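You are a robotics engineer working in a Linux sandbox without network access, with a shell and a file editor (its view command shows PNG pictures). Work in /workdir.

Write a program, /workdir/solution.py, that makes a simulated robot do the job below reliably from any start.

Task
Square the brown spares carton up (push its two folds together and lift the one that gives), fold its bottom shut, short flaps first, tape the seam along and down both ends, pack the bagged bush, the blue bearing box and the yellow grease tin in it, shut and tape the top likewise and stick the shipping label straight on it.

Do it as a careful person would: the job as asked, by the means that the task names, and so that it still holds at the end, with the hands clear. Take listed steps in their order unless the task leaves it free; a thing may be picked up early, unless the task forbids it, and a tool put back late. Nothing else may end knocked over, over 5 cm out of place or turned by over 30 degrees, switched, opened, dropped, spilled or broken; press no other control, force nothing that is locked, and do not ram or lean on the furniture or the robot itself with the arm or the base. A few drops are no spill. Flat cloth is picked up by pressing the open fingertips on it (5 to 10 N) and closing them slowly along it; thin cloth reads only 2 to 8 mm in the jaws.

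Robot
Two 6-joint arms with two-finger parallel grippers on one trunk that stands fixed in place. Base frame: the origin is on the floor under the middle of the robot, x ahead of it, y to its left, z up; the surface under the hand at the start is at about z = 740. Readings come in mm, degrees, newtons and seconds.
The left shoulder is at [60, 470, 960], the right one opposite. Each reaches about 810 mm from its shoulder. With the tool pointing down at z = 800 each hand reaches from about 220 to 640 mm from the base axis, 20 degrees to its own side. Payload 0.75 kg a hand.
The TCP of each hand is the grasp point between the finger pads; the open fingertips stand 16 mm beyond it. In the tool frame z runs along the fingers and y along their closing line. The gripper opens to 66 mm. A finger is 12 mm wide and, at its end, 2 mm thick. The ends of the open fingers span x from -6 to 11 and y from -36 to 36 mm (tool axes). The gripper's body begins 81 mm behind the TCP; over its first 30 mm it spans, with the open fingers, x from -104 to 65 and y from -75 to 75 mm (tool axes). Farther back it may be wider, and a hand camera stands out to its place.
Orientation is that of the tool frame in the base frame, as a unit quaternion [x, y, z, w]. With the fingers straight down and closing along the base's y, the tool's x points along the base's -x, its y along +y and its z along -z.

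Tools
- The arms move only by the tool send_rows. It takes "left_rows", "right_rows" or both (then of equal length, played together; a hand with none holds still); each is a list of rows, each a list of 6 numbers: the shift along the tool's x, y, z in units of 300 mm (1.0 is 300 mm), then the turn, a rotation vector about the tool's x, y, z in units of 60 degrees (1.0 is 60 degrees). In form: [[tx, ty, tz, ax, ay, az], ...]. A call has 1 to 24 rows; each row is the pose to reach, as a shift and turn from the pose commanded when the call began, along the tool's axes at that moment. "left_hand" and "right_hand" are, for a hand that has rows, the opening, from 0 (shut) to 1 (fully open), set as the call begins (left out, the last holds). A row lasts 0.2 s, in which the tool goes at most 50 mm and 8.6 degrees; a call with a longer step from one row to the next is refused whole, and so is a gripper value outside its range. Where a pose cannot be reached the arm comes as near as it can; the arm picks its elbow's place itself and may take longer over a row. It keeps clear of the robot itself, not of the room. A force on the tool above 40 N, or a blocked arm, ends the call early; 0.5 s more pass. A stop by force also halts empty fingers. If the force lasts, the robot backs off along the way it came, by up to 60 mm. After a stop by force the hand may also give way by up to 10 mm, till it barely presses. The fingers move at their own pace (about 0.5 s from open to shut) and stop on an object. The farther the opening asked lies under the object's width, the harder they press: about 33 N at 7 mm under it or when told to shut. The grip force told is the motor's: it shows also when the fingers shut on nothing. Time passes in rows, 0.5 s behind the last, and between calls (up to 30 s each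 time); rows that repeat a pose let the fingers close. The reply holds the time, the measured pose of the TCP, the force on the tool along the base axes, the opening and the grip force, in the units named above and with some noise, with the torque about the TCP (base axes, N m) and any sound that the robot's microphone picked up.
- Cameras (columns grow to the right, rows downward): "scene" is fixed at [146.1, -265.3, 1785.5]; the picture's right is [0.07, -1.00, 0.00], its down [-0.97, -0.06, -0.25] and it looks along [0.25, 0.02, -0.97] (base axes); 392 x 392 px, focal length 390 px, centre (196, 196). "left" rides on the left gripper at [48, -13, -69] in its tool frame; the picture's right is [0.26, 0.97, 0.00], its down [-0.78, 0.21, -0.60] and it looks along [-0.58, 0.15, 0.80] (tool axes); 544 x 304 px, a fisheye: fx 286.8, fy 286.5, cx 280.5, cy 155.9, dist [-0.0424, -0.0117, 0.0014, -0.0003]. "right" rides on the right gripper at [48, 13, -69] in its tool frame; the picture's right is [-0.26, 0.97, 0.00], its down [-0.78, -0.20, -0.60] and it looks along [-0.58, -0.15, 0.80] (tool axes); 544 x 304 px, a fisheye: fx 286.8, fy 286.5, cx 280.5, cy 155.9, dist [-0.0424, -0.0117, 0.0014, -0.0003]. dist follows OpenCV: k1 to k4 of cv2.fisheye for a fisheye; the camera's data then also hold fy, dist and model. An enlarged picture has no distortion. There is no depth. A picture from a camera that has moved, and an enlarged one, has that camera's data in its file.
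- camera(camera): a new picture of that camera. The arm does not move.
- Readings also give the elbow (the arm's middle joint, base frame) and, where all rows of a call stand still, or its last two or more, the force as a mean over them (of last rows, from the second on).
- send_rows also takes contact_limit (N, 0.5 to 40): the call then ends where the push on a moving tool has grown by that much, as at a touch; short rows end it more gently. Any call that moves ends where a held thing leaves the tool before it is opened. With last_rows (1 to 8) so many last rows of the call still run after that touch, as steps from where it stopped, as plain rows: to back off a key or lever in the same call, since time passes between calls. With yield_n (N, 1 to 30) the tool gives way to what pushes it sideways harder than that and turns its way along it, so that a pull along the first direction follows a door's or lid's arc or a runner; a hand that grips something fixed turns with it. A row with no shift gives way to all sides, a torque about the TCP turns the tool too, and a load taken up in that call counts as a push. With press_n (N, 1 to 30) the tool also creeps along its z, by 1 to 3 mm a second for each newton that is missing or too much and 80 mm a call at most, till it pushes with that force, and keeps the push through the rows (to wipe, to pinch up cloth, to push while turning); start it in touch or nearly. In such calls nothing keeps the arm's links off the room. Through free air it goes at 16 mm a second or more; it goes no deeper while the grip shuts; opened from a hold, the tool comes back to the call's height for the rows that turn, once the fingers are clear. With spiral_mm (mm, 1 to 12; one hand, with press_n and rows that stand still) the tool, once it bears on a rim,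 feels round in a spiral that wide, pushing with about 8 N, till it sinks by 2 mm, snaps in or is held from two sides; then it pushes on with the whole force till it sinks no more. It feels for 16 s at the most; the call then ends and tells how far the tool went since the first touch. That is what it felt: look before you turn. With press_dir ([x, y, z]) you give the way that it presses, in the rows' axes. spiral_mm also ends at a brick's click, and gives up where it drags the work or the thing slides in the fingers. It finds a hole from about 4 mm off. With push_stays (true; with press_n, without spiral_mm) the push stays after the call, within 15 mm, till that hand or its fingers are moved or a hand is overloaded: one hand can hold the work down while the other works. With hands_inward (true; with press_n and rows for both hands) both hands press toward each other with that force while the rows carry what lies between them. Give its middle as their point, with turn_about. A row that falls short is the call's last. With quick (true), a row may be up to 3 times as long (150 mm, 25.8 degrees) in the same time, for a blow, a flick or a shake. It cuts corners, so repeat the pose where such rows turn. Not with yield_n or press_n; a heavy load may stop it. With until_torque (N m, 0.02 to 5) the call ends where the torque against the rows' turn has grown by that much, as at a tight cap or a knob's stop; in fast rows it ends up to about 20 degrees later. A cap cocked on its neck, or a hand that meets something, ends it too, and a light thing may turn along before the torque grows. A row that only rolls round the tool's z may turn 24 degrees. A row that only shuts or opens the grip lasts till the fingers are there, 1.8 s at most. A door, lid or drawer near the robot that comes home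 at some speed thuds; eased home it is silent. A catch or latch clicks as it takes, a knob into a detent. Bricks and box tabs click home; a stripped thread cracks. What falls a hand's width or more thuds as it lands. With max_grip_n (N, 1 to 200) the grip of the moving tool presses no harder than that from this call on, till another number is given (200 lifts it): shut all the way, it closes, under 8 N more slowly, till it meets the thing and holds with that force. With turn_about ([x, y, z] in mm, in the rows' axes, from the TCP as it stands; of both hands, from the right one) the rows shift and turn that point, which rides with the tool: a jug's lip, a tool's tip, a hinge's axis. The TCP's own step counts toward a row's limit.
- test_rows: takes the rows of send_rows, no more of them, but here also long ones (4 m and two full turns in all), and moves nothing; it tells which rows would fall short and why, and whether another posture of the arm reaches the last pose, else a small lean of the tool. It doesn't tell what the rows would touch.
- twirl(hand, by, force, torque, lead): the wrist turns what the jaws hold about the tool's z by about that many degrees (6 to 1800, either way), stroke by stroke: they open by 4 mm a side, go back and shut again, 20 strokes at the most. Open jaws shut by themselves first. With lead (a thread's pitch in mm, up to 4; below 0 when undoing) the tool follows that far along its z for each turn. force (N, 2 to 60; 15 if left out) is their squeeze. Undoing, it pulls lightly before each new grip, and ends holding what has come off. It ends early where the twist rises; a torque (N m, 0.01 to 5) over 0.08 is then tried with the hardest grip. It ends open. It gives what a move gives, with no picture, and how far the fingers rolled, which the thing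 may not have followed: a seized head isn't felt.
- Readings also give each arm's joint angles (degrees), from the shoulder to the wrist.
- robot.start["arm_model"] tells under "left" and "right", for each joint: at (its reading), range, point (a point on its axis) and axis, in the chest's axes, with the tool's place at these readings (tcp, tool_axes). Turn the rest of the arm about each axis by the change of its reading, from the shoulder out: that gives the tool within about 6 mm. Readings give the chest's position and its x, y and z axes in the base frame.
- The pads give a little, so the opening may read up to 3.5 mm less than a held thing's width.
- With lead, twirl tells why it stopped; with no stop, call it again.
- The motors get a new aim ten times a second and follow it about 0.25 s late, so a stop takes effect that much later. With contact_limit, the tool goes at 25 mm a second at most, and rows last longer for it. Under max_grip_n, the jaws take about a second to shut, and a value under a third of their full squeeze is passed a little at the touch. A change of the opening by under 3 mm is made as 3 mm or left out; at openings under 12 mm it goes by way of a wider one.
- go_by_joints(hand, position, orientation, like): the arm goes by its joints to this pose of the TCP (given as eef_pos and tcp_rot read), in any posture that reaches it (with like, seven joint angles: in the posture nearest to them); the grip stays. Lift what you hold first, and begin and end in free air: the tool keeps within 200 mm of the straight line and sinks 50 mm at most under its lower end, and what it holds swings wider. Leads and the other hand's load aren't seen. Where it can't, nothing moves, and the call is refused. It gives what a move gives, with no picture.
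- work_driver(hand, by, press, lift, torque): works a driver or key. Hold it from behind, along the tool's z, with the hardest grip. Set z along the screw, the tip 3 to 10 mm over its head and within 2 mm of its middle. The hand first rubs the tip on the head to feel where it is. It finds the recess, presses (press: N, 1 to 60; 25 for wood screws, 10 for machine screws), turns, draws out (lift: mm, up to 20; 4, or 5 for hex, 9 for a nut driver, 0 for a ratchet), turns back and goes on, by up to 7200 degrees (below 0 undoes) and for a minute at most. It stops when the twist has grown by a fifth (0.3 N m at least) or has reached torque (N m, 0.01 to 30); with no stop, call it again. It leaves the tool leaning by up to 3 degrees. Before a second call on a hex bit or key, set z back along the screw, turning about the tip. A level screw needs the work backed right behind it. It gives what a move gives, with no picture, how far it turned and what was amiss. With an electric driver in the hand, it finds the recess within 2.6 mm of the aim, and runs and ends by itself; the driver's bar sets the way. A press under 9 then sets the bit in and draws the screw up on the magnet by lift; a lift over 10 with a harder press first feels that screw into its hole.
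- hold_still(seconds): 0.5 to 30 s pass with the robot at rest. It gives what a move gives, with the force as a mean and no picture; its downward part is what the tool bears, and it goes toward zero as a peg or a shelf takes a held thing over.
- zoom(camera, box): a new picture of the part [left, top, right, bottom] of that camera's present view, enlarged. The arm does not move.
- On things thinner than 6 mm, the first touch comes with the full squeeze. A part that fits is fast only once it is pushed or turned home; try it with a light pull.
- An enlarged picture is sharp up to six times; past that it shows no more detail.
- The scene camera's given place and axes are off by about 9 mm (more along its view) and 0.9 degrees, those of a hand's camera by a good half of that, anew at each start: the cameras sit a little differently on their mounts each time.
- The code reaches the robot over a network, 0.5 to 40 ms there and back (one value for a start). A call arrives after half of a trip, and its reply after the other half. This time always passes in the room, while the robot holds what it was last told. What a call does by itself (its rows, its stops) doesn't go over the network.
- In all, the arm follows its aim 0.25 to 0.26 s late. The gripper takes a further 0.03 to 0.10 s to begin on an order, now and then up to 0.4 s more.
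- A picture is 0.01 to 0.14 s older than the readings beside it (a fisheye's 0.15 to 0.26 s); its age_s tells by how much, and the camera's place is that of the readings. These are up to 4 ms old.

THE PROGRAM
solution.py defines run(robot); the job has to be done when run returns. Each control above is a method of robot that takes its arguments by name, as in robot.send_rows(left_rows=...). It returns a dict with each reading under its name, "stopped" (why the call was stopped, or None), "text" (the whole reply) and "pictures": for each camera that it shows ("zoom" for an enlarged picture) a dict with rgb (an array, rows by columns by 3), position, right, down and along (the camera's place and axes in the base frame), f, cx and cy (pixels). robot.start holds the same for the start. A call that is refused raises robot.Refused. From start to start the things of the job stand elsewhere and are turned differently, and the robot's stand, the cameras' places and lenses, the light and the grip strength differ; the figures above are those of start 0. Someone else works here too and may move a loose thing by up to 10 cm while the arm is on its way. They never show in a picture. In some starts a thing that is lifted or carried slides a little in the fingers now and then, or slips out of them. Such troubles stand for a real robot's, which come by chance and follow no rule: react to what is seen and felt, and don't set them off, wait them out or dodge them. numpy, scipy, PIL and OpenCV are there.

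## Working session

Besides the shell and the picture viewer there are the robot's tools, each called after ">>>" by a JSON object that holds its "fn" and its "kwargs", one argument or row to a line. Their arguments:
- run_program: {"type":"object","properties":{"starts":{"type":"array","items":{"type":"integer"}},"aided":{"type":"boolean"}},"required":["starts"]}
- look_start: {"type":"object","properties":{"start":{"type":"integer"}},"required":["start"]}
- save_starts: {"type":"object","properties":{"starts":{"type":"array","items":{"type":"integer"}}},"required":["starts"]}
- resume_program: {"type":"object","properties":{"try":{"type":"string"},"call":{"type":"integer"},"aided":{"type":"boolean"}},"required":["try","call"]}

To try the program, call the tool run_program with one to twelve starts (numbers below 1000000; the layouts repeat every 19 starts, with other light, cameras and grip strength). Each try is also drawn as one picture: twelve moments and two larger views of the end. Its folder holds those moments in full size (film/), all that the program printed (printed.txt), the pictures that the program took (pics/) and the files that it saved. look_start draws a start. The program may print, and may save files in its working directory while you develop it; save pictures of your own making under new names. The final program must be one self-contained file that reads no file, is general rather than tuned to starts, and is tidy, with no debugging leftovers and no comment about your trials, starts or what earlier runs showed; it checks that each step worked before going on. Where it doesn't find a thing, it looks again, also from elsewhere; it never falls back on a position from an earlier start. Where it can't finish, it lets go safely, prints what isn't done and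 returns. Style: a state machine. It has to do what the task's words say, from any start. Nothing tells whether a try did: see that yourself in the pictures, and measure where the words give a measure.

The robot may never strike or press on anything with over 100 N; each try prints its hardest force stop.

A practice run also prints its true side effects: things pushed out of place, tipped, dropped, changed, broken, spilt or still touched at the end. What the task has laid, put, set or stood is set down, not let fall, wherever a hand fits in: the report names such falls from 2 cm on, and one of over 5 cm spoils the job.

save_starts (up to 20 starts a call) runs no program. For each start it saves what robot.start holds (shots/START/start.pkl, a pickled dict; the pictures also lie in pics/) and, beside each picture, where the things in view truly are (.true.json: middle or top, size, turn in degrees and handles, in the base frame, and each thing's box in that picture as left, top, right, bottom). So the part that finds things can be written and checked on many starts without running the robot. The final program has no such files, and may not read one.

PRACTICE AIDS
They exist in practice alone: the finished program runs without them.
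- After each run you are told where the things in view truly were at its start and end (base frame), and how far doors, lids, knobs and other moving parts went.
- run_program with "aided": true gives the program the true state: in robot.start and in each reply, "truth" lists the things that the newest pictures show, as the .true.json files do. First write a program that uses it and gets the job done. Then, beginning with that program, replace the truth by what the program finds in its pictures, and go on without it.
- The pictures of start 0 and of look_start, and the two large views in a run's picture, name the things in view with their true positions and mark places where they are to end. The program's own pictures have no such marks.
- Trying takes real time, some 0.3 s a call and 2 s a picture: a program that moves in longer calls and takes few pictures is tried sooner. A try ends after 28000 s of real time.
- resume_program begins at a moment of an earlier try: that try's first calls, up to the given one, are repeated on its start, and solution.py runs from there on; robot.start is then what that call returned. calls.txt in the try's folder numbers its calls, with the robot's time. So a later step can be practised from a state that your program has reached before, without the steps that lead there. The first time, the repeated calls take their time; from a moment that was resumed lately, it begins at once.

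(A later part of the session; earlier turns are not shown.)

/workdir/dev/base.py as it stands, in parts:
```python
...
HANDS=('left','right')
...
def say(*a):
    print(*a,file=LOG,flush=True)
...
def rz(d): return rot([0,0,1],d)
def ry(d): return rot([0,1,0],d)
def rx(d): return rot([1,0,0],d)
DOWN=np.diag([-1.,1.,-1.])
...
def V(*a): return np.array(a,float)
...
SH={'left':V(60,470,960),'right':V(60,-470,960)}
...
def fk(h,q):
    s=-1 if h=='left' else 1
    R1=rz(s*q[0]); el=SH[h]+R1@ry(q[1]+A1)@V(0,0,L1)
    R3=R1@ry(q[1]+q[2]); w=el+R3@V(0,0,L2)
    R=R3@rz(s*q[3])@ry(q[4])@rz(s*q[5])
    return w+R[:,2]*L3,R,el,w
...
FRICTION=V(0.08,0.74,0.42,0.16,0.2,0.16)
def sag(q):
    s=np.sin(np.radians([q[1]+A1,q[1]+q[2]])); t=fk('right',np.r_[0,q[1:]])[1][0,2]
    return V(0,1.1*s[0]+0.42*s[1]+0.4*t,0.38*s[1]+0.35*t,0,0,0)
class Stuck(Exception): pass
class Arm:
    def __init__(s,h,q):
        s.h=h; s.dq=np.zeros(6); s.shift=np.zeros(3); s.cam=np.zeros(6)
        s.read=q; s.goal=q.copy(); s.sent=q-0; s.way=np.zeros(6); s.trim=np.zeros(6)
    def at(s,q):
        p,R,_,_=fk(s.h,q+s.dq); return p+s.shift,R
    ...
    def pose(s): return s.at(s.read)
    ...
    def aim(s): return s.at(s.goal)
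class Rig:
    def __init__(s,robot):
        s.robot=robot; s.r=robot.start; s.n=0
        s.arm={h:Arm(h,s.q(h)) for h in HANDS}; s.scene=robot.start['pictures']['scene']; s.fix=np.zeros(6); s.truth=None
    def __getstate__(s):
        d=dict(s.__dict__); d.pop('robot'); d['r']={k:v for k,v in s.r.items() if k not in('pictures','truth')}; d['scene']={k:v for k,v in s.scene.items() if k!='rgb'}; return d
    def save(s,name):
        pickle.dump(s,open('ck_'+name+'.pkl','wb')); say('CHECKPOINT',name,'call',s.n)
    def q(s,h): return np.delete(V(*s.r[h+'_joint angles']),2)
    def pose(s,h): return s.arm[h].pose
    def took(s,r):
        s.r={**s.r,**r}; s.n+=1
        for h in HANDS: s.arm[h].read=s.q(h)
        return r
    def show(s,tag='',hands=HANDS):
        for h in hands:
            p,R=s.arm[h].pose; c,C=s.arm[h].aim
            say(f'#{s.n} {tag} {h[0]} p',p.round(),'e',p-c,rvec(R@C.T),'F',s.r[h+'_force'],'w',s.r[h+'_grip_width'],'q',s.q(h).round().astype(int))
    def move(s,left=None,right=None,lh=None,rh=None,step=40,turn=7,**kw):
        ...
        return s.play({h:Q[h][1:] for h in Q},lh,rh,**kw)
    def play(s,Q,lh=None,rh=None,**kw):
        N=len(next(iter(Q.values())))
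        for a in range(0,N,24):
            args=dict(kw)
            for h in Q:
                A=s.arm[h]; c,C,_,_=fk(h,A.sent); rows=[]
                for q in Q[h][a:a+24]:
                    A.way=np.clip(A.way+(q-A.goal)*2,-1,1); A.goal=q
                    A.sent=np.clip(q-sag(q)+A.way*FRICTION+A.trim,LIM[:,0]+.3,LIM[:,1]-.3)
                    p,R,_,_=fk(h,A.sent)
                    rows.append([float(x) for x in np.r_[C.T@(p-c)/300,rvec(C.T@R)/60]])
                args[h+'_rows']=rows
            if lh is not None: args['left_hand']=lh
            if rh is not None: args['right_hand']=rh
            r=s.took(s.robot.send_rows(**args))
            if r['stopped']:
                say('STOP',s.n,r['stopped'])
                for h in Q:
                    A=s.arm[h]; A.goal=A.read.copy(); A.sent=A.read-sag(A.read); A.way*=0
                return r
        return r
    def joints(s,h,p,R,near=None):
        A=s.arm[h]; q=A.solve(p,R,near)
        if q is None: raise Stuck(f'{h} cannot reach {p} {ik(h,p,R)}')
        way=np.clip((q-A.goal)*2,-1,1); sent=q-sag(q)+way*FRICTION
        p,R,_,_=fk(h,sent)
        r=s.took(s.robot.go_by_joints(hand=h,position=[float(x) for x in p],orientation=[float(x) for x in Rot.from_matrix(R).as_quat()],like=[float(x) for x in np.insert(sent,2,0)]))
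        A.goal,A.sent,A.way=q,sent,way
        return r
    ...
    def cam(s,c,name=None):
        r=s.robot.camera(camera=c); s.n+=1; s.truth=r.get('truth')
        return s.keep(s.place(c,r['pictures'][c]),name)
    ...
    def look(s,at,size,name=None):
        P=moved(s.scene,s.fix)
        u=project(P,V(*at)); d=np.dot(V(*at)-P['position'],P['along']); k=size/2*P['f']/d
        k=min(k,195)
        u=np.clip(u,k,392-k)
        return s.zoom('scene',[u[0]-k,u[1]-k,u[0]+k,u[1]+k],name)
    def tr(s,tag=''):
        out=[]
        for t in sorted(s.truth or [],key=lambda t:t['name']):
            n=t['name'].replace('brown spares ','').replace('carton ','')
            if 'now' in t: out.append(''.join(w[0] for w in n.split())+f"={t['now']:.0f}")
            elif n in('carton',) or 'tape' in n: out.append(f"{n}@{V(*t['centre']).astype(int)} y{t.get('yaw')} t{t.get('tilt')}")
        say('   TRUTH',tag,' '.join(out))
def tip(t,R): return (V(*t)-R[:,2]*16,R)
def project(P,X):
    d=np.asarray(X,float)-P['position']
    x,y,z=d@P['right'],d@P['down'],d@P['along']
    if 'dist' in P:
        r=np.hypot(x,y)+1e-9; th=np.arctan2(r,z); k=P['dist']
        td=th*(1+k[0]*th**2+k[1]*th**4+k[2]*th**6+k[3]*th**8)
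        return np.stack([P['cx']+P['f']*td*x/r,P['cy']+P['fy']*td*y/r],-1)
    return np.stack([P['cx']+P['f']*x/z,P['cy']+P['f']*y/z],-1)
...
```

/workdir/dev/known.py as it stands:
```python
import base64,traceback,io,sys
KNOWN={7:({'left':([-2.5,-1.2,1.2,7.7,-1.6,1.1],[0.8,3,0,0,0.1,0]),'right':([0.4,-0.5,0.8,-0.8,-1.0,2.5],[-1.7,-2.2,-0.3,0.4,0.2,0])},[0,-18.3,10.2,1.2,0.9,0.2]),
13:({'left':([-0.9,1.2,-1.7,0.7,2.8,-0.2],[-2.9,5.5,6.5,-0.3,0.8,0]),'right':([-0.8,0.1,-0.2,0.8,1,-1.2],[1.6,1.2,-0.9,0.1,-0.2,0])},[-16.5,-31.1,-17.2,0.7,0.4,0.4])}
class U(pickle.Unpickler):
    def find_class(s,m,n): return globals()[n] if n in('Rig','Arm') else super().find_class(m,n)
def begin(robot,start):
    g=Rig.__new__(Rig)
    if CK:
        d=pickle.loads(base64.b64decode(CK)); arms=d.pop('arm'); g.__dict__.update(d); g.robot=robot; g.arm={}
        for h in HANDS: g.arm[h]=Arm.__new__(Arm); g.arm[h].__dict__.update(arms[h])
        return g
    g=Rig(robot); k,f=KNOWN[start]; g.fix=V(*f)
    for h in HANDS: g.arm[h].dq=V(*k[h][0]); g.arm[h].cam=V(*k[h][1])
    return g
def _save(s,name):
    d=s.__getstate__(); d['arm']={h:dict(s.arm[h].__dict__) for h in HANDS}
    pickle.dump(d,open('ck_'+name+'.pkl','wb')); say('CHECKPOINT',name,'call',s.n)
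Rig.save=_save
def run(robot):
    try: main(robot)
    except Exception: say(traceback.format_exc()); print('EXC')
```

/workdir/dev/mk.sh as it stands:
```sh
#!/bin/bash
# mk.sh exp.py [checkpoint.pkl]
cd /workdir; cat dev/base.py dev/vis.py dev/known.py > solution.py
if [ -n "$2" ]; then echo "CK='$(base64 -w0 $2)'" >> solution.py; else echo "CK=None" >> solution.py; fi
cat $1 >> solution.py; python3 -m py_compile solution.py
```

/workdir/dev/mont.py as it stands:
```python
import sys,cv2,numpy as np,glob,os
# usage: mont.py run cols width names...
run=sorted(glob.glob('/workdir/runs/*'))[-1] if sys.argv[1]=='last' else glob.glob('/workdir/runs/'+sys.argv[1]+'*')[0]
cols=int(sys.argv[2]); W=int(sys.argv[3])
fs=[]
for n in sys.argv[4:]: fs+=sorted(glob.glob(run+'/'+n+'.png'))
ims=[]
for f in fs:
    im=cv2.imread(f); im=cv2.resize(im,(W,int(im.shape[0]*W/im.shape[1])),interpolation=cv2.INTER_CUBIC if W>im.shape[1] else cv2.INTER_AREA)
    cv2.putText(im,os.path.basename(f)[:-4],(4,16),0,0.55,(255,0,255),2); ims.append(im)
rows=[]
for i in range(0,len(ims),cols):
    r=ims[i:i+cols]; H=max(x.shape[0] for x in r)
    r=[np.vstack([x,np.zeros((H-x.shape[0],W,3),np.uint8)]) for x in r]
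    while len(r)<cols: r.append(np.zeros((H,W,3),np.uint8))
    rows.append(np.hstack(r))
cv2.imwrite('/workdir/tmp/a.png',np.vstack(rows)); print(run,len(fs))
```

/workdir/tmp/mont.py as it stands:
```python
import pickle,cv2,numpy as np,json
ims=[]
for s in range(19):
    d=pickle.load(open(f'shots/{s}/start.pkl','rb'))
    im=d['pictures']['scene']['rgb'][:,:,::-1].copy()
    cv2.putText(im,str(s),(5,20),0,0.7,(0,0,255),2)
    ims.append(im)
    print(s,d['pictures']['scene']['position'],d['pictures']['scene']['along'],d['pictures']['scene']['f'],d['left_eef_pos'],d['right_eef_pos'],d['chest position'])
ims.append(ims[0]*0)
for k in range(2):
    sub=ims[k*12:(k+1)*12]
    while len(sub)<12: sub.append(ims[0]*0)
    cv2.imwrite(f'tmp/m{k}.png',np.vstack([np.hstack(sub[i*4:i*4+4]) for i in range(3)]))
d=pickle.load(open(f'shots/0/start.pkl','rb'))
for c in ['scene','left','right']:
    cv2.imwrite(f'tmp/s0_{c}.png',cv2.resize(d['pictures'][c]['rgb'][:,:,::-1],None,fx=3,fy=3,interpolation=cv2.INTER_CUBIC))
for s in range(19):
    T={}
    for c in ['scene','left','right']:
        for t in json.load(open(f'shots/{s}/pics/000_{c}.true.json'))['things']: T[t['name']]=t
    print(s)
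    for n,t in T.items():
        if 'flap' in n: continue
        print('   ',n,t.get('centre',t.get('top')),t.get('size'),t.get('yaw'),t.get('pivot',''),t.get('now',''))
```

View /workdir/tmp/a.png

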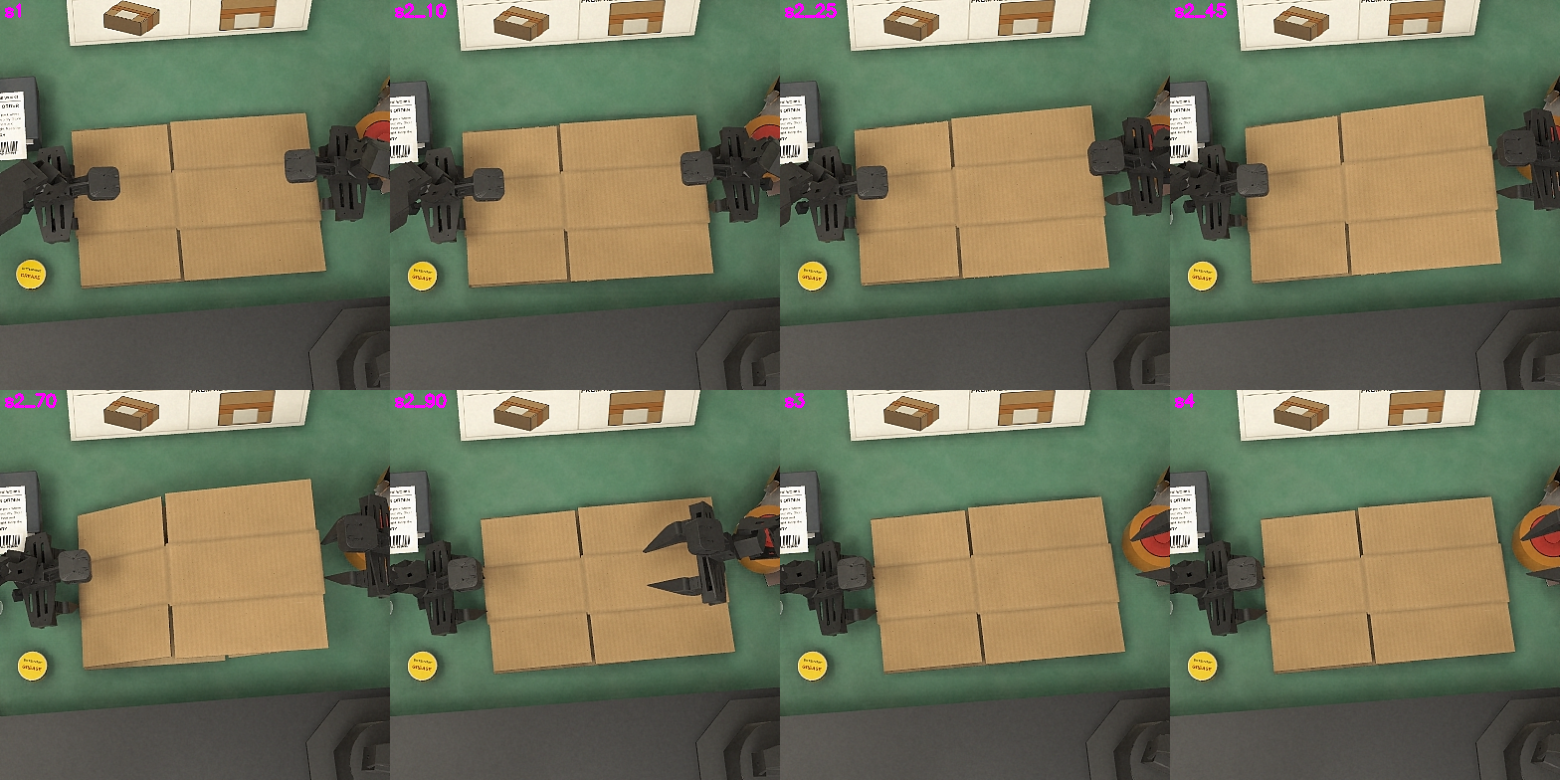

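```bash
cd /workdir; python3 - <<'E'
s=open('dev/base.py').read()
s=s.replace("class Stuck(","""KP=V(50,265,227,10,37,10.4)
def jac(h,q):
    s=-1 if h=='left' else 1
    p,R,el,w=fk(h,q); R1=rz(s*q[0]); R3=R1@ry(q[1]+q[2])
    ax=np.array([V(0,0,s),R1[:,1],R1[:,1],s*R3[:,2],(R3@rz(s*q[3]))[:,1],s*R[:,2]])
    return np.hstack([np.cross(ax,p-np.array([SH[h],SH[h],el,w,w,w]))/1000,ax]).T
def give(h,q,w):
    return np.degrees(jac(h,q).T@w/KP)
class Stuck(""")
s=s.replace("s.trim=np.zeros(6)\n","s.trim=np.zeros(6); s.push=np.zeros(6)\n",1)
s=s.replace("""        for h in HANDS: s.arm[h].read=s.q(h)
""","""        for h in HANDS:
            A=s.arm[h]; A.read=s.q(h)
            RAW.append((s.n,h,A.sent.copy(),A.read.copy(),np.r_[s.r[h+'_force'],s.r[h+'_torque']],r.get('stopped')))
""")
s=s.replace("class Rig:","RAW=[]\nclass Rig:")
s=s.replace("""    def play(s,Q,lh=None,rh=None,**kw):
        N=len(next(iter(Q.values())))
""","""    def play(s,Q,lh=None,rh=None,lf=None,rf=None,**kw):
        N=len(next(iter(Q.values())))
        W={}
        for h,f in (('left',lf),('right',rf)):
            w=s.arm[h].push if f is None else np.r_[f,0,0,0][:6]
            W[h]=np.linspace(s.arm[h].push,w,N+1)[1:]
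""")
s=s.replace("for q in Q[h][a:a+24]:","for q,A.push in zip(Q[h][a:a+24],W[h][a:]):")
s=s.replace("A.way*FRICTION+A.trim,","A.way*FRICTION+A.trim+give(h,q,A.push),")
s=s.replace("A.sent=A.read-sag(A.read); A.way*=0","A.sent=A.read.copy(); A.way*=0; A.push=np.zeros(6)")
s=s.replace("A.goal,A.sent,A.way=q,sent,way","A.goal,A.sent,A.way,A.push=q,sent,way,np.zeros(6)")
open('dev/base.py','w').write(s)
s=open('dev/known.py').read()
s=s.replace("print('EXC')","print('EXC')\n    pickle.dump(RAW,open('raw.pkl','wb'))")
open('dev/known.py','w').write(s)
E
cat > dev/e4.py <<'E'
def main(robot):
    S=13 if abs(robot.start['left_eef_pos'][0]-333.6)<0.3 else 7
    g=begin(robot,S)
    X=370 if S==13 else 420; A=-25; B=-265; C=-435
    aL,aR=(25,45) if S==13 else (15,15)
    def RL(a): return rx(-a)@rz(-90)@DOWN
    def RR(a): return rx(a)@rz(90)@DOWN
    g.joints('left',*tip((X,A+30,880),RL(15))); g.joints('right',*tip((X,C-20,880),RR(10)))
    g.move(left=tip((X,A+15,765),RL(15)),right=tip((X,C-15,765),RR(10)),lh=0.8,rh=0.8)
    g.move(left=tip((X,A+15,741),RL(15)),right=tip((X,C-15,743),RR(10)),step=10); g.show()
    g.move(left=tip((X,A+6,740),RL(15)),right=tip((X,C-6,742),RR(10)),step=4,lf=V(0,-6,-2),rf=V(0,6,0)); g.show()
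    def st(th):
        d=rx(-th)@V(0,-1,0)
        return tip((X,A+6,740),RL(15+(aL-15)*th/18)),tip(V(X,A,742)+d*416,RR(10+(aR-10)*th/18)),d
    W=[st(t) for t in np.linspace(0,18,10)[1:]]; d=W[-1][2]
    g.move(left=[w[0] for w in W],right=[w[1] for w in W],lf=6*d+V(0,0,-2),rf=-6*d); g.show()
    g.look((X,-230,800),640,f's1'); g.tr()
    g.save('lift')
    d0=np.linalg.norm(g.pose('left')[0]-g.pose('right')[0])
    for F in range(9,40,3):
        g.move(left=[W[-1][0]]*2,right=[W[-1][1]]*2,lf=F*d+V(0,0,-2),rf=-F*d); g.show(F)
        dd=np.linalg.norm(g.pose('left')[0]-g.pose('right')[0]); say(dd-d0)
        if dd<d0-15: break
    g.look((X,-230,800),640,f's2'); g.tr()
    g.cam('left','s3');g.cam('right','s4'); g.tr()
    g.save('gave')
E
dev/mk.sh dev/e4.py; cat > dev/rep.sh <<'E'
#!/bin/bash
cd /workdir; N=$(ls runs | tail -1 | cut -c1-3); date; for R in runs/${N}_*; do echo == $R; cat $R/log.txt | cut -c1-${CUT:-220}; done; [ -n "$1" ] && python3 dev/mont.py last "$@"
E
python3 - <<'E'
s=open('/workdir/dev/mont.py').read()
s=s.replace("run=sorted(glob.glob('/workdir/runs/*'))[-1] if sys.argv[1]=='last' else glob.glob('/workdir/runs/'+sys.argv[1]+'*')[0]","key=sorted(os.listdir('/workdir/runs'))[-1][:3] if sys.argv[1]=='last' else sys.argv[1]\nruns=sorted(glob.glob('/workdir/runs/'+key)) or sorted(glob.glob('/workdir/runs/'+key+'*'))")
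s=s.replace("for n in sys.argv[4:]: fs+=sorted(glob.glob(run+'/'+n+'.png'))","for run in runs:\n    for n in sys.argv[4:]: fs+=sorted(glob.glob(run+'/'+n+'.png'),key=lambda f:[int(t) if t.isdigit() else t for t in __import__('re').split(r'(\\d+)',f)])")
s=s.replace("os.path.basename(f)[:-4]","(f.split('start')[-1].split('/')[0]+':' if len(runs)>1 else '')+os.path.basename(f)[:-4]")
open('/workdir/dev/mont.py','w').write(s)
E
```

```text
(no output)
```

>>> {"fn": "run_program", "kwargs": {
  "starts": [13,7],
  "aided": true
}}

```text
start 13: the program ran to its end; ended at 13 s after 12 calls; force stops 0; side effects: spares carton left is still touched; spares carton right is still touched; picture: runs/008_start13/film.png
truly, at the start (base frame, mm): brown spares carton middle [370.0, -145.0, 742.0], turned -90.0 degrees; bagged bush middle [369.0, 117.0, 760.0], turned 138.0 degrees; brown spares carton inside top [325.0, -145.0, 828.0], turned -90.0 degrees; blue bearing box middle [284.0, 238.0, 751.0], turned -159.0 degrees; yellow grease tin middle [261.0, 49.0, 755.0], turned -103.0 degrees; shipping label middle [500.0, 80.0, 815.0], turned -90.0 degrees; label feeder middle [526.0, 80.0, 777.0], turned -90.0 degrees; brown spares carton left bottom flap middle [280.0, -110.0, 749.0], turned to 0.0 degrees (shut 90.0, open 0.0); brown spares carton left wall middle [370.0, -110.0, 749.0], turned to 2.0 degrees (shut 90.0, open 0.0); brown spares carton front bottom flap middle [276.0, -145.0, 742.0], turned to 0.0 degrees (shut 90.0, open 0.0); brown spares carton left top flap middle [460.0, -110.0, 749.0], turned to 0.0 degrees (shut 90.0, open 0.0); brown spares carton back bottom flap middle [276.0, -315.0, 752.0], turned to 0.0 degrees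 (shut 90.0, open 0.0); brown spares carton back wall middle [370.0, -315.0, 752.0], turned to 178.0 degrees (shut 90.0, open 0.0); brown spares carton front top flap middle [464.0, -145.0, 742.0], turned to 0.0 degrees (shut 90.0, open 0.0); brown spares carton back top flap middle [464.0, -315.0, 752.0], turned to 0.0 degrees (shut 90.0, open 0.0)
truly, at the end (base frame, mm): brown spares carton middle [374.0, -127.0, 783.0], turned -90.0 degrees; brown spares carton inside top [330.0, -97.0, 864.0], turned -90.0 degrees; blue bearing box middle [284.0, 238.0, 751.0], turned -159.0 degrees; yellow grease tin middle [261.0, 49.0, 755.0], turned -103.0 degrees; shipping label middle [500.0, 80.0, 815.0], turned -90.0 degrees; brown spares carton left wall middle [375.0, -92.0, 777.0], turned to 2.0 degrees (shut 90.0, open 0.0); brown spares carton left bottom flap middle [285.0, -92.0, 777.0], turned to 0.0 degrees (shut 90.0, open 0.0); brown spares carton right wall middle [374.0, -319.0, 857.0], turned to 2.0 degrees (shut 90.0, open 0.0); brown spares carton front bottom flap middle [281.0, -127.0, 783.0], turned to 0.0 degrees (shut 90.0, open 0.0); brown spares carton left top flap middle [464.0, -92.0, 777.0], turned to 0.0 degrees (shut 90.0, open 0.0); brown spares carton right top flap middle [464.0, -319.0, 857.0], turned to -0.0 degrees (shut 90.0, open 0.0); brown spares carton back wall middle [374.0, -283.0, 851.0], turned to 178.0 degrees (shut 90.0, open 0.0); brown spares carton right bottom flap middle [284.0, -319.0, 857.0], turned to -0.0 degrees (shut 90.0, open 0.0); brown spares carton front top flap middle [468.0, -128.0, 783.0], turned to 0.0 degrees (shut 90.0, open 0.0); brown spares carton back top flap middle [468.0, -284.0, 851.0],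 turned to 0.0 degrees (shut 90.0, open 0.0); brown spares carton back bottom flap middle [281.0, -283.0, 851.0], turned to 0.0 degrees (shut 90.0, open 0.0)
truly, parts that move: brown spares carton left bottom flap turns from 90 (shut) to 0 (open) degrees: 0 at the start, 0 to 0 on the way, 0 at the end; brown spares carton left wall turns from 90 (shut) to 0 (open) degrees: 2 at the start, 2 to 2 on the way, 2 at the end; brown spares carton front bottom flap turns from 90 (shut) to 0 (open) degrees: 0 at the start, 0 to 0 on the way, 0 at the end; brown spares carton left top flap turns from 90 (shut) to 0 (open) degrees: 0 at the start, 0 to 0 on the way, 0 at the end; brown spares carton back bottom flap turns from 90 (shut) to 0 (open) degrees: 0 at the start, 0 to 0 on the way, 0 at the end; brown spares carton back wall turns from 90 (shut) to 0 (open) degrees: 178 at the start, 178 to 178 on the way, 178 at the end; brown spares carton front top flap turns from 90 (shut) to 0 (open) degrees: 0 at the start, 0 to 0 on the way, 0 at the end; brown spares carton back top flap turns from 90 (shut) to 0 (open) degrees: 0 at the start, 0 to 0 on the way, 0 at the end

start 7: the program ran to its end; ended at 14 s after 11 calls; force stops 0; side effects: spares carton right is still touched; spares carton left is still touched; picture: runs/008_start7/film.png
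truly, at the start (base frame, mm): brown spares carton middle [420.0, -145.0, 742.0], turned -90.0 degrees; bagged bush middle [479.0, 24.0, 760.0], turned 2.0 degrees; brown spares carton inside top [375.0, -145.0, 828.0], turned -90.0 degrees; blue bearing box middle [333.0, 129.0, 751.0], turned 61.0 degrees; yellow grease tin middle [444.0, 146.0, 755.0], turned 51.0 degrees; shipping label middle [550.0, 80.0, 815.0], turned -90.0 degrees; brown spares carton back bottom flap middle [326.0, -315.0, 752.0], turned to 0.0 degrees (shut 90.0, open 0.0); brown spares carton front bottom flap middle [326.0, -145.0, 742.0], turned to 0.0 degrees (shut 90.0, open 0.0); brown spares carton back wall middle [420.0, -315.0, 752.0], turned to 178.0 degrees (shut 90.0, open 0.0); brown spares carton left bottom flap middle [330.0, -110.0, 749.0], turned to 0.0 degrees (shut 90.0, open 0.0); brown spares carton left wall middle [420.0, -110.0, 749.0], turned to 2.0 degrees (shut 90.0, open 0.0); brown spares carton back top flap middle [514.0, -315.0, 752.0], turned to 0.0 degrees (shut 90.0, open 0.0); brown spares carton front top flap middle [514.0, -145.0, 742.0], turned to 0.0 degrees (shut 90.0, open 0.0); brown spares carton left top flap middle [510.0, -110.0, 749.0], turned to 0.0 degrees (shut 90.0, open 0.0); label feeder middle [576.0, 80.0, 777.0], turned -90.0 degrees; red tape gun middle [449.0, -566.0, 769.0], turned 10.0 degrees
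truly, at the end (base frame, mm): brown spares carton middle [430.0, -140.0, 783.0], turned -90.0 degrees; bagged bush middle [479.0, 24.0, 760.0], turned 2.0 degrees; brown spares carton inside top [385.0, -110.0, 865.0], turned -90.0 degrees; blue bearing box middle [333.0, 129.0, 751.0], turned 61.0 degrees; yellow grease tin middle [444.0, 146.0, 755.0], turned 51.0 degrees; shipping label middle [550.0, 80.0, 815.0], turned -90.0 degrees; brown spares carton left wall middle [430.0, -104.0, 778.0], turned to 2.0 degrees (shut 90.0, open 0.0); brown spares carton right wall middle [430.0, -331.0, 857.0], turned to 2.0 degrees (shut 90.0, open 0.0); brown spares carton left bottom flap middle [340.0, -104.0, 778.0], turned to 0.0 degrees (shut 90.0, open 0.0); brown spares carton right bottom flap middle [340.0, -331.0, 857.0], turned to -0.0 degrees (shut 90.0, open 0.0); brown spares carton back wall middle [430.0, -296.0, 852.0], turned to 178.0 degrees (shut 90.0, open 0.0); brown spares carton right top flap middle [520.0, -331.0, 857.0], turned to 0.0 degrees (shut 90.0, open 0.0); brown spares carton left top flap middle [520.0, -104.0, 778.0], turned to 0.0 degrees (shut 90.0, open 0.0); brown spares carton front bottom flap middle [336.0, -140.0, 783.0], turned to 0.0 degrees (shut 90.0, open 0.0); brown spares carton back bottom flap middle [336.0, -296.0, 852.0], turned to 0.0 degrees (shut 90.0, open 0.0); brown spares carton back top flap middle [524.0, -295.0, 852.0], turned to 0.0 degrees (shut 90.0, open 0.0)
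truly, parts that move: brown spares carton back bottom flap turns from 90 (shut) to 0 (open) degrees: 0 at the start, 0 to 0 on the way, 0 at the end; brown spares carton front bottom flap turns from 90 (shut) to 0 (open) degrees: 0 at the start, 0 to 0 on the way, 0 at the end; brown spares carton back wall turns from 90 (shut) to 0 (open) degrees: 178 at the start, 178 to 178 on the way, 178 at the end; brown spares carton left bottom flap turns from 90 (shut) to 0 (open) degrees: 0 at the start, 0 to 0 on the way, 0 at the end; brown spares carton left wall turns from 90 (shut) to 0 (open) degrees: 2 at the start, 2 to 2 on the way, 2 at the end; brown spares carton back top flap turns from 90 (shut) to 0 (open) degrees: 0 at the start, 0 to 0 on the way, 0 at the end; brown spares carton front top flap turns from 90 (shut) to 0 (open) degrees: 0 at the start, 0 to 0.1 on the way, 0.1 at the end; brown spares carton left top flap turns from 90 (shut) to 0 (open) degrees: 0 at the start, 0 to 0 on the way, 0 at the end
EXC
```

```bash
cd /workdir; dev/rep.sh 4 390 's*'
```

```text
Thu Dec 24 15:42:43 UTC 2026
== runs/008_start13
#4  l p [369.  -4. 758.] e [-1.1  1.5  1.6] [-0.   0.1 -0.1] F [-1.8, 2.8, 1.2] w 52.9 q [ 55  49  73  12  44 -44]
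#4  r p [ 369. -452.  758.] e [-0.6  0.4 -0.3] [-0.2  0.2  0. ] F [0.8, 0.5, 1.4] w 52.9 q [  -2   21  130   18   30 -108]
#5  l p [359. -27. 762.] e [-11.  -12.2   6.5] [-2.   1.1  1.2] F [-1.8, 8.9, 4.6] w 52.9 q [ 56  50  70  13  45 -41]
#5  r p [ 368. -441.  758.] e [-1.6  2.6  0.4] [ 1.   0.5 -1.4] F [0.8, -9.1, 3.4] w 53.2 q [  -1   21  130   21   30 -108]
#6  l p [364. -24. 762.] e [ -5.9 -11.7   7.5] [-1.9  1.   1.2] F [1.3, 2.3, 2.2] w 52.9 q [ 54  47  80  28  33 -56]
#6  r p [ 372. -422.  887.] e [1.6 9.6 5. ] [ 1.1  0.1 -0.5] F [-0.3, -5.2, -1.3] w 52.9 q [ -16   11  125   47   68 -134]
   TRUTH  carton@[ 376 -136  781] y-91.0 t19 bbf=0 btf=0 bw=178 fbf=0 ftf=0 lbf=0 ltf=0 lw=2 red tape gun@[ 399 -566  769] y10.0 t0
CHECKPOINT lift call 7
#8 9 l p [361. -29. 765.] e [ -9.4 -16.6  10.6] [-3.   1.3  1.7] F [2.2, 2.2, 1.6] w 53.2 q [ 54  47  80  29  32 -56]
#8 9 r p [ 374. -418.  890.] e [ 3.9 13.5  7.8] [ 2.  -0.4 -0.6] F [-0.4, -5.9, 1.1] w 52.9 q [ -16   11  125   48   68 -134]
-8.26076047057586
#9 12 l p [354. -38. 772.] e [-16.  -26.2  17.1] [-4.5  1.6  1.9] F [2.4, 2.5, 0.1] w 53.2 q [ 55  46  80  31  32 -56]
#9 12 r p [ 375. -413.  893.] e [ 5.  19.3 11.1] [ 3.2 -0.7 -0.3] F [-0.2, -4.4, -0.9] w 52.9 q [ -16   11  125   49   69 -134]
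-23.538460172761518
   TRUTH  carton@[ 375 -128  783] y-90.0 t20 bbf=0 btf=0 bw=178 fbf=0 ftf=0 lbf=0 ltf=0 lw=2 red tape gun@[ 399 -566  769] y10.0 t0
   TRUTH  carton@[ 375 -127  783] y-90.0 t20 btf=0 bw=178 fbf=0 ftf=0 lbf=0 ltf=0 lw=2 rbf=-0 rtf=-0 rw=2
CHECKPOINT gave call 12
== runs/008_start7
#4  l p [419. -10. 763.] e [-1.3 -4.4  7. ] [-0.5 -0.7 -0.5] F [-2.0, 0.0, 3.7] w 52.9 q [ 53  57  57   4  56 -48]
#4  r p [ 417. -453.  758.] e [-2.6 -0.5 -0.4] [0.1 0.2 0.1] F [-1.2, -0.9, 4.7] w 52.7 q [  -3   27  118   18   38 -109]
#5  l p [412. -26. 760.] e [ -7.9 -10.8   4.9] [-2.1  0.7 -0.7] F [-4.7, 14.6, 6.3] w 52.9 q [ 53  59  53   6  57 -48]
#5  r p [ 418. -445.  759.] e [-1.6 -0.9  0.7] [ 1.3  0.2 -1.7] F [-2.2, -12.5, 8.1] w 53.2 q [  -3   27  118   20   38 -109]
#6  l p [414. -23. 760.] e [-6.  -8.5  4.2] [-1.8  1.  -0.3] F [-5.6, 16.3, 2.7] w 52.9 q [ 53  60  53   6  57 -47]
#6  r p [ 423. -420.  891.] e [3.1 5.  5.5] [ 2.6 -0.9 -0.9] F [0.1, -9.8, 1.6] w 52.9 q [  -2   10  113   22   59 -105]
   TRUTH  carton@[ 425 -140  781] y-90.0 t19 bbf=0 btf=0 bw=178 fbf=0 ftf=0 lbf=0 ltf=0 lw=2 red tape gun@[ 449 -566  769] y10.0 t0
CHECKPOINT lift call 7
#8 9 l p [415. -23. 759.] e [-4.8 -8.   3.5] [-2.2  1.5 -0.2] F [-3.7, 20.7, 0.8] w 52.7 q [ 53  60  53   7  57 -48]
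#8 9 r p [ 424. -419.  894.] e [4.5 5.4 7.9] [ 3.5 -1.1 -1.5] F [0.7, -18.5, 5.3] w 52.9 q [  -2   10  113   23   59 -105]
1.0117652743500685
#9 12 l p [419. -22. 759.] e [-1.1 -7.3  3.9] [-3.   1.4 -0.3] F [-1.4, 24.5, -0.3] w 52.4 q [ 52  60  53   8  57 -49]
#9 12 r p [ 427. -418.  897.] e [ 6.7  6.6 11. ] [ 4.6 -1.6 -1.9] F [0.2, -25.9, 6.8] w 52.9 q [  -3   10  113   24   59 -106]
1.4783791983767287
STOP 10 stopped in row 2 (right hand): the arm was blocked (hand on something outside); the commanded pose is now the measured one
#10 15 l p [418. -22. 759.] e [0. 0. 0.] [0. 0. 0.] F [-2.8, 3.0, 3.8] w 52.9 q [ 52  60  53   8  57 -49]
#10 15 r p [ 428. -418.  900.] e [0. 0. 0.] [0. 0. 0.] F [-1.0, -0.7, 0.1] w 52.9 q [  -3    9  113   25   59 -106]
2.6662501717555074
Traceback (most recent call last):
  File "solution.py", line 281, in run
    try: main(robot)
         ~~~~^^^^^^^
  File "solution.py", line 305, in main
    g.move(left=[W[-1][0]]*2,right=[W[-1][1]]*2,lf=F*d+V(0,0,-2),rf=-F*d); g.show(F)
    ~~~~~~^^^^^^^^^^^^^^^^^^^^^^^^^^^^^^^^^^^^^^^^^^^^^^^^^^^^^^^^^^^^^^^
  File "solution.py", line 118, in move
    return s.play({h:Q[h][1:] for h in Q},lh,rh,**kw)
           ~~~~~~^^^^^^^^^^^^^^^^^^^^^^^^^^^^^^^^^^^^
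  File "solution.py", line 137, in play
    r=s.took(s.robot.send_rows(**args))
             ~~~~~~~~~~~~~~~~~^^^^^^^^
Refused: row 1 steps farther than a row can; nothing moved

/workdir/runs/008_start7 5
```

View /workdir/tmp/a.png

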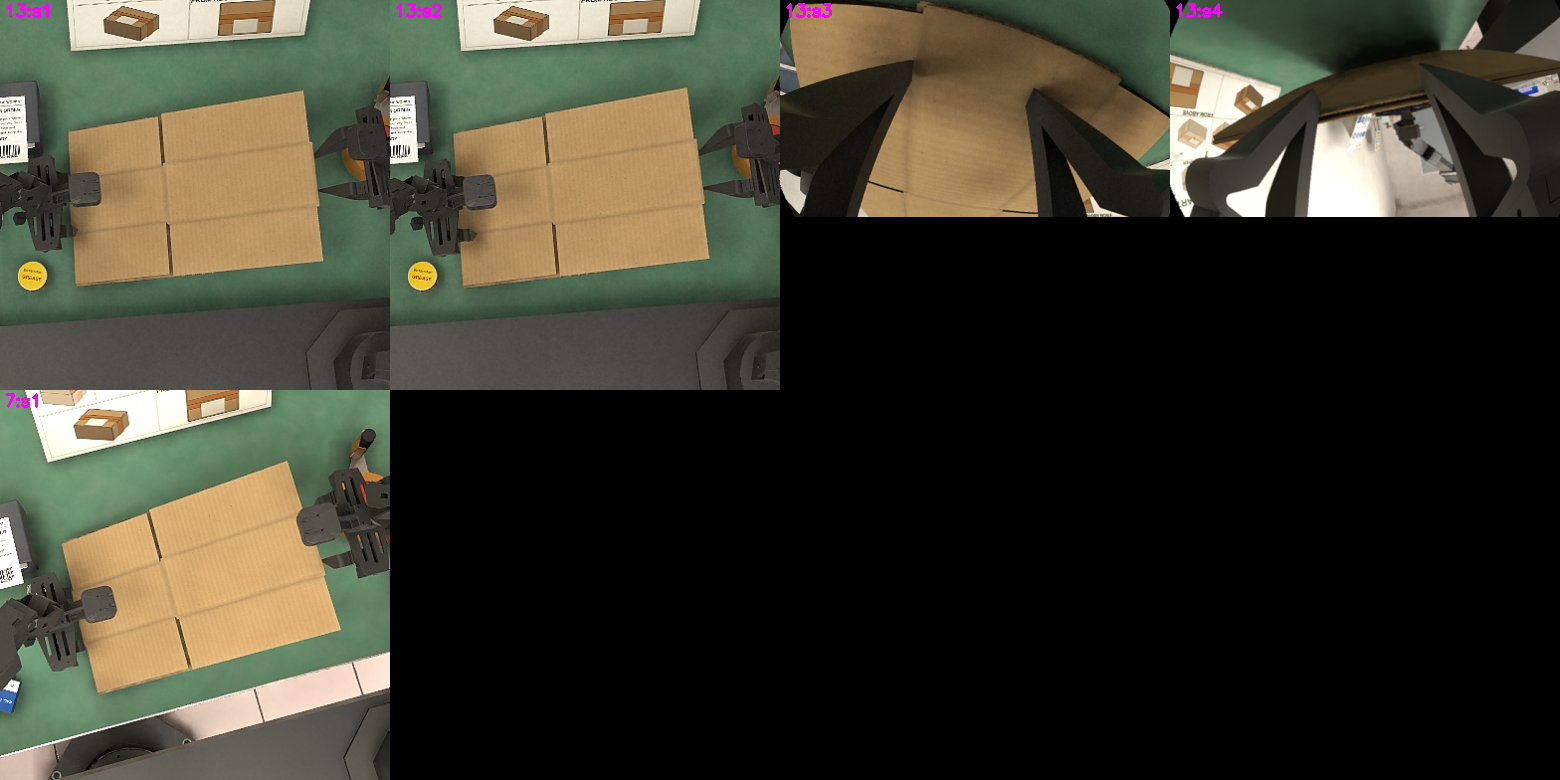

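```bash
cd /workdir; cat > dev/t7.py <<'E'
import sys,glob; sys.path.insert(0,'/workdir/dev')
from base import *
np.set_printoptions(precision=2)
for f in sorted(glob.glob(sys.argv[1]+'/raw.pkl')):
    D=pickle.load(open(f,'rb'))
    for h in HANDS:
        X=[];Y=[]
        for n,hh,sent,read,w,st in D:
            if hh!=h or n<3 or st: continue
            X.append(np.radians(sent+sag(read)-read)); Y.append(-jac(h,read).T@w)
        X=np.array(X);Y=np.array(Y)
        out=[]
        for j in range(6):
            A=np.c_[X[:,j],np.ones(len(X))]; x=np.linalg.lstsq(A,Y[:,j],rcond=None)[0]; out.append('%.1f(%.2f,r%.2f/%.2f)'%(x[0],x[1],(A@x-Y[:,j]).std(),Y[:,j].std()))
        print(f[5:17],h[0],*out)
E
python3 dev/t7.py 'runs/008*'
```

```text
008_start13/ l 80.1(-0.31,r0.36/1.01) -9.2(0.43,r0.54/0.56) 60.0(-0.12,r0.25/0.63) 33.6(-0.04,r0.10/0.21) -76.5(-0.78,r0.35/0.55) 4.4(0.01,r0.01/0.03)
008_start13/ r 55.6(0.27,r0.43/0.99) 63.6(-0.03,r0.35/0.51) 9.5(0.54,r0.26/0.27) 31.1(-0.05,r0.28/0.35) 21.8(0.44,r0.23/0.30) 7.1(0.11,r0.07/0.09)
008_start7/r l 87.5(-0.36,r0.07/2.87) 280.0(-4.95,r0.27/2.29) 431.4(1.42,r1.29/2.51) 68.5(-0.34,r0.17/1.20) 96.8(-0.84,r0.72/1.36) 10.0(0.05,r0.05/0.18)
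008_start7/r r 80.7(-0.35,r0.38/3.11) 22.5(1.29,r0.72/0.74) 200.4(0.85,r0.53/0.70) 55.8(-0.00,r0.13/1.53) 95.4(-0.18,r0.20/0.39) 14.3(-0.05,r0.06/0.22)
```

```bash
cd /workdir; sed -i 's/KP=V(50,265,227,10,37,10.4)/KP=V(84,280,230,60,96,12)/' dev/base.py; cat > dev/t8.py <<'E'
import sys; sys.path.insert(0,'/workdir/dev')
from base import *
rows=[]
for h in HANDS:
    r=[]
    for s in (7,13,10):
        data,T=pickle.load(open(f'runs/005_start{s}/data.pkl','rb'))
        D=[d for d in data if d[0]==h]
        M=np.median([d[1]['rgb'] for d in D],0)[:,:,::-1]
        P=D[0][1]; rd=D[0][2]; p=V(*rd[h+'_eef_pos']); R=Rot.from_quat(rd[h+'_tcp_rot']).as_matrix()
        im=cv2.resize((255*(M/255)**0.6).astype(np.uint8),None,fx=4,fy=4,interpolation=cv2.INTER_CUBIC)
        for sg in (-1,1):
            for x in (-6,6):
                for y in (33,35):
                    u=project(P,p+R@V(x,sg*y,16))*4; cv2.circle(im,(int(u[0]),int(u[1])),2,(0,0,255),-1)
        r.append(im[200:700,450:1750][::1,::1]); print(h,s,R.T@(P['position']-p),P['f'],P['cx'],P['cy'])
    rows.append(np.vstack(r))
cv2.imwrite('tmp/a.png',cv2.resize(np.hstack(rows),None,fx=0.6,fy=0.6,interpolation=cv2.INTER_AREA))
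E
python3 dev/t8.py
```

```text
left 7 [ 49.  -13.  -69.5] 286.8 280.5 155.9
left 13 [ 47.8 -13.9 -69.6] 286.8 280.5 155.9
left 10 [ 48.2 -12.7 -68.3] 286.8 280.5 155.9
right 7 [ 47.   12.7 -69.6] 286.8 280.5 155.9
right 13 [ 47.4  13.1 -69.5] 286.8 280.5 155.9
right 10 [ 48.2  12.8 -69.6] 286.8 280.5 155.9
```

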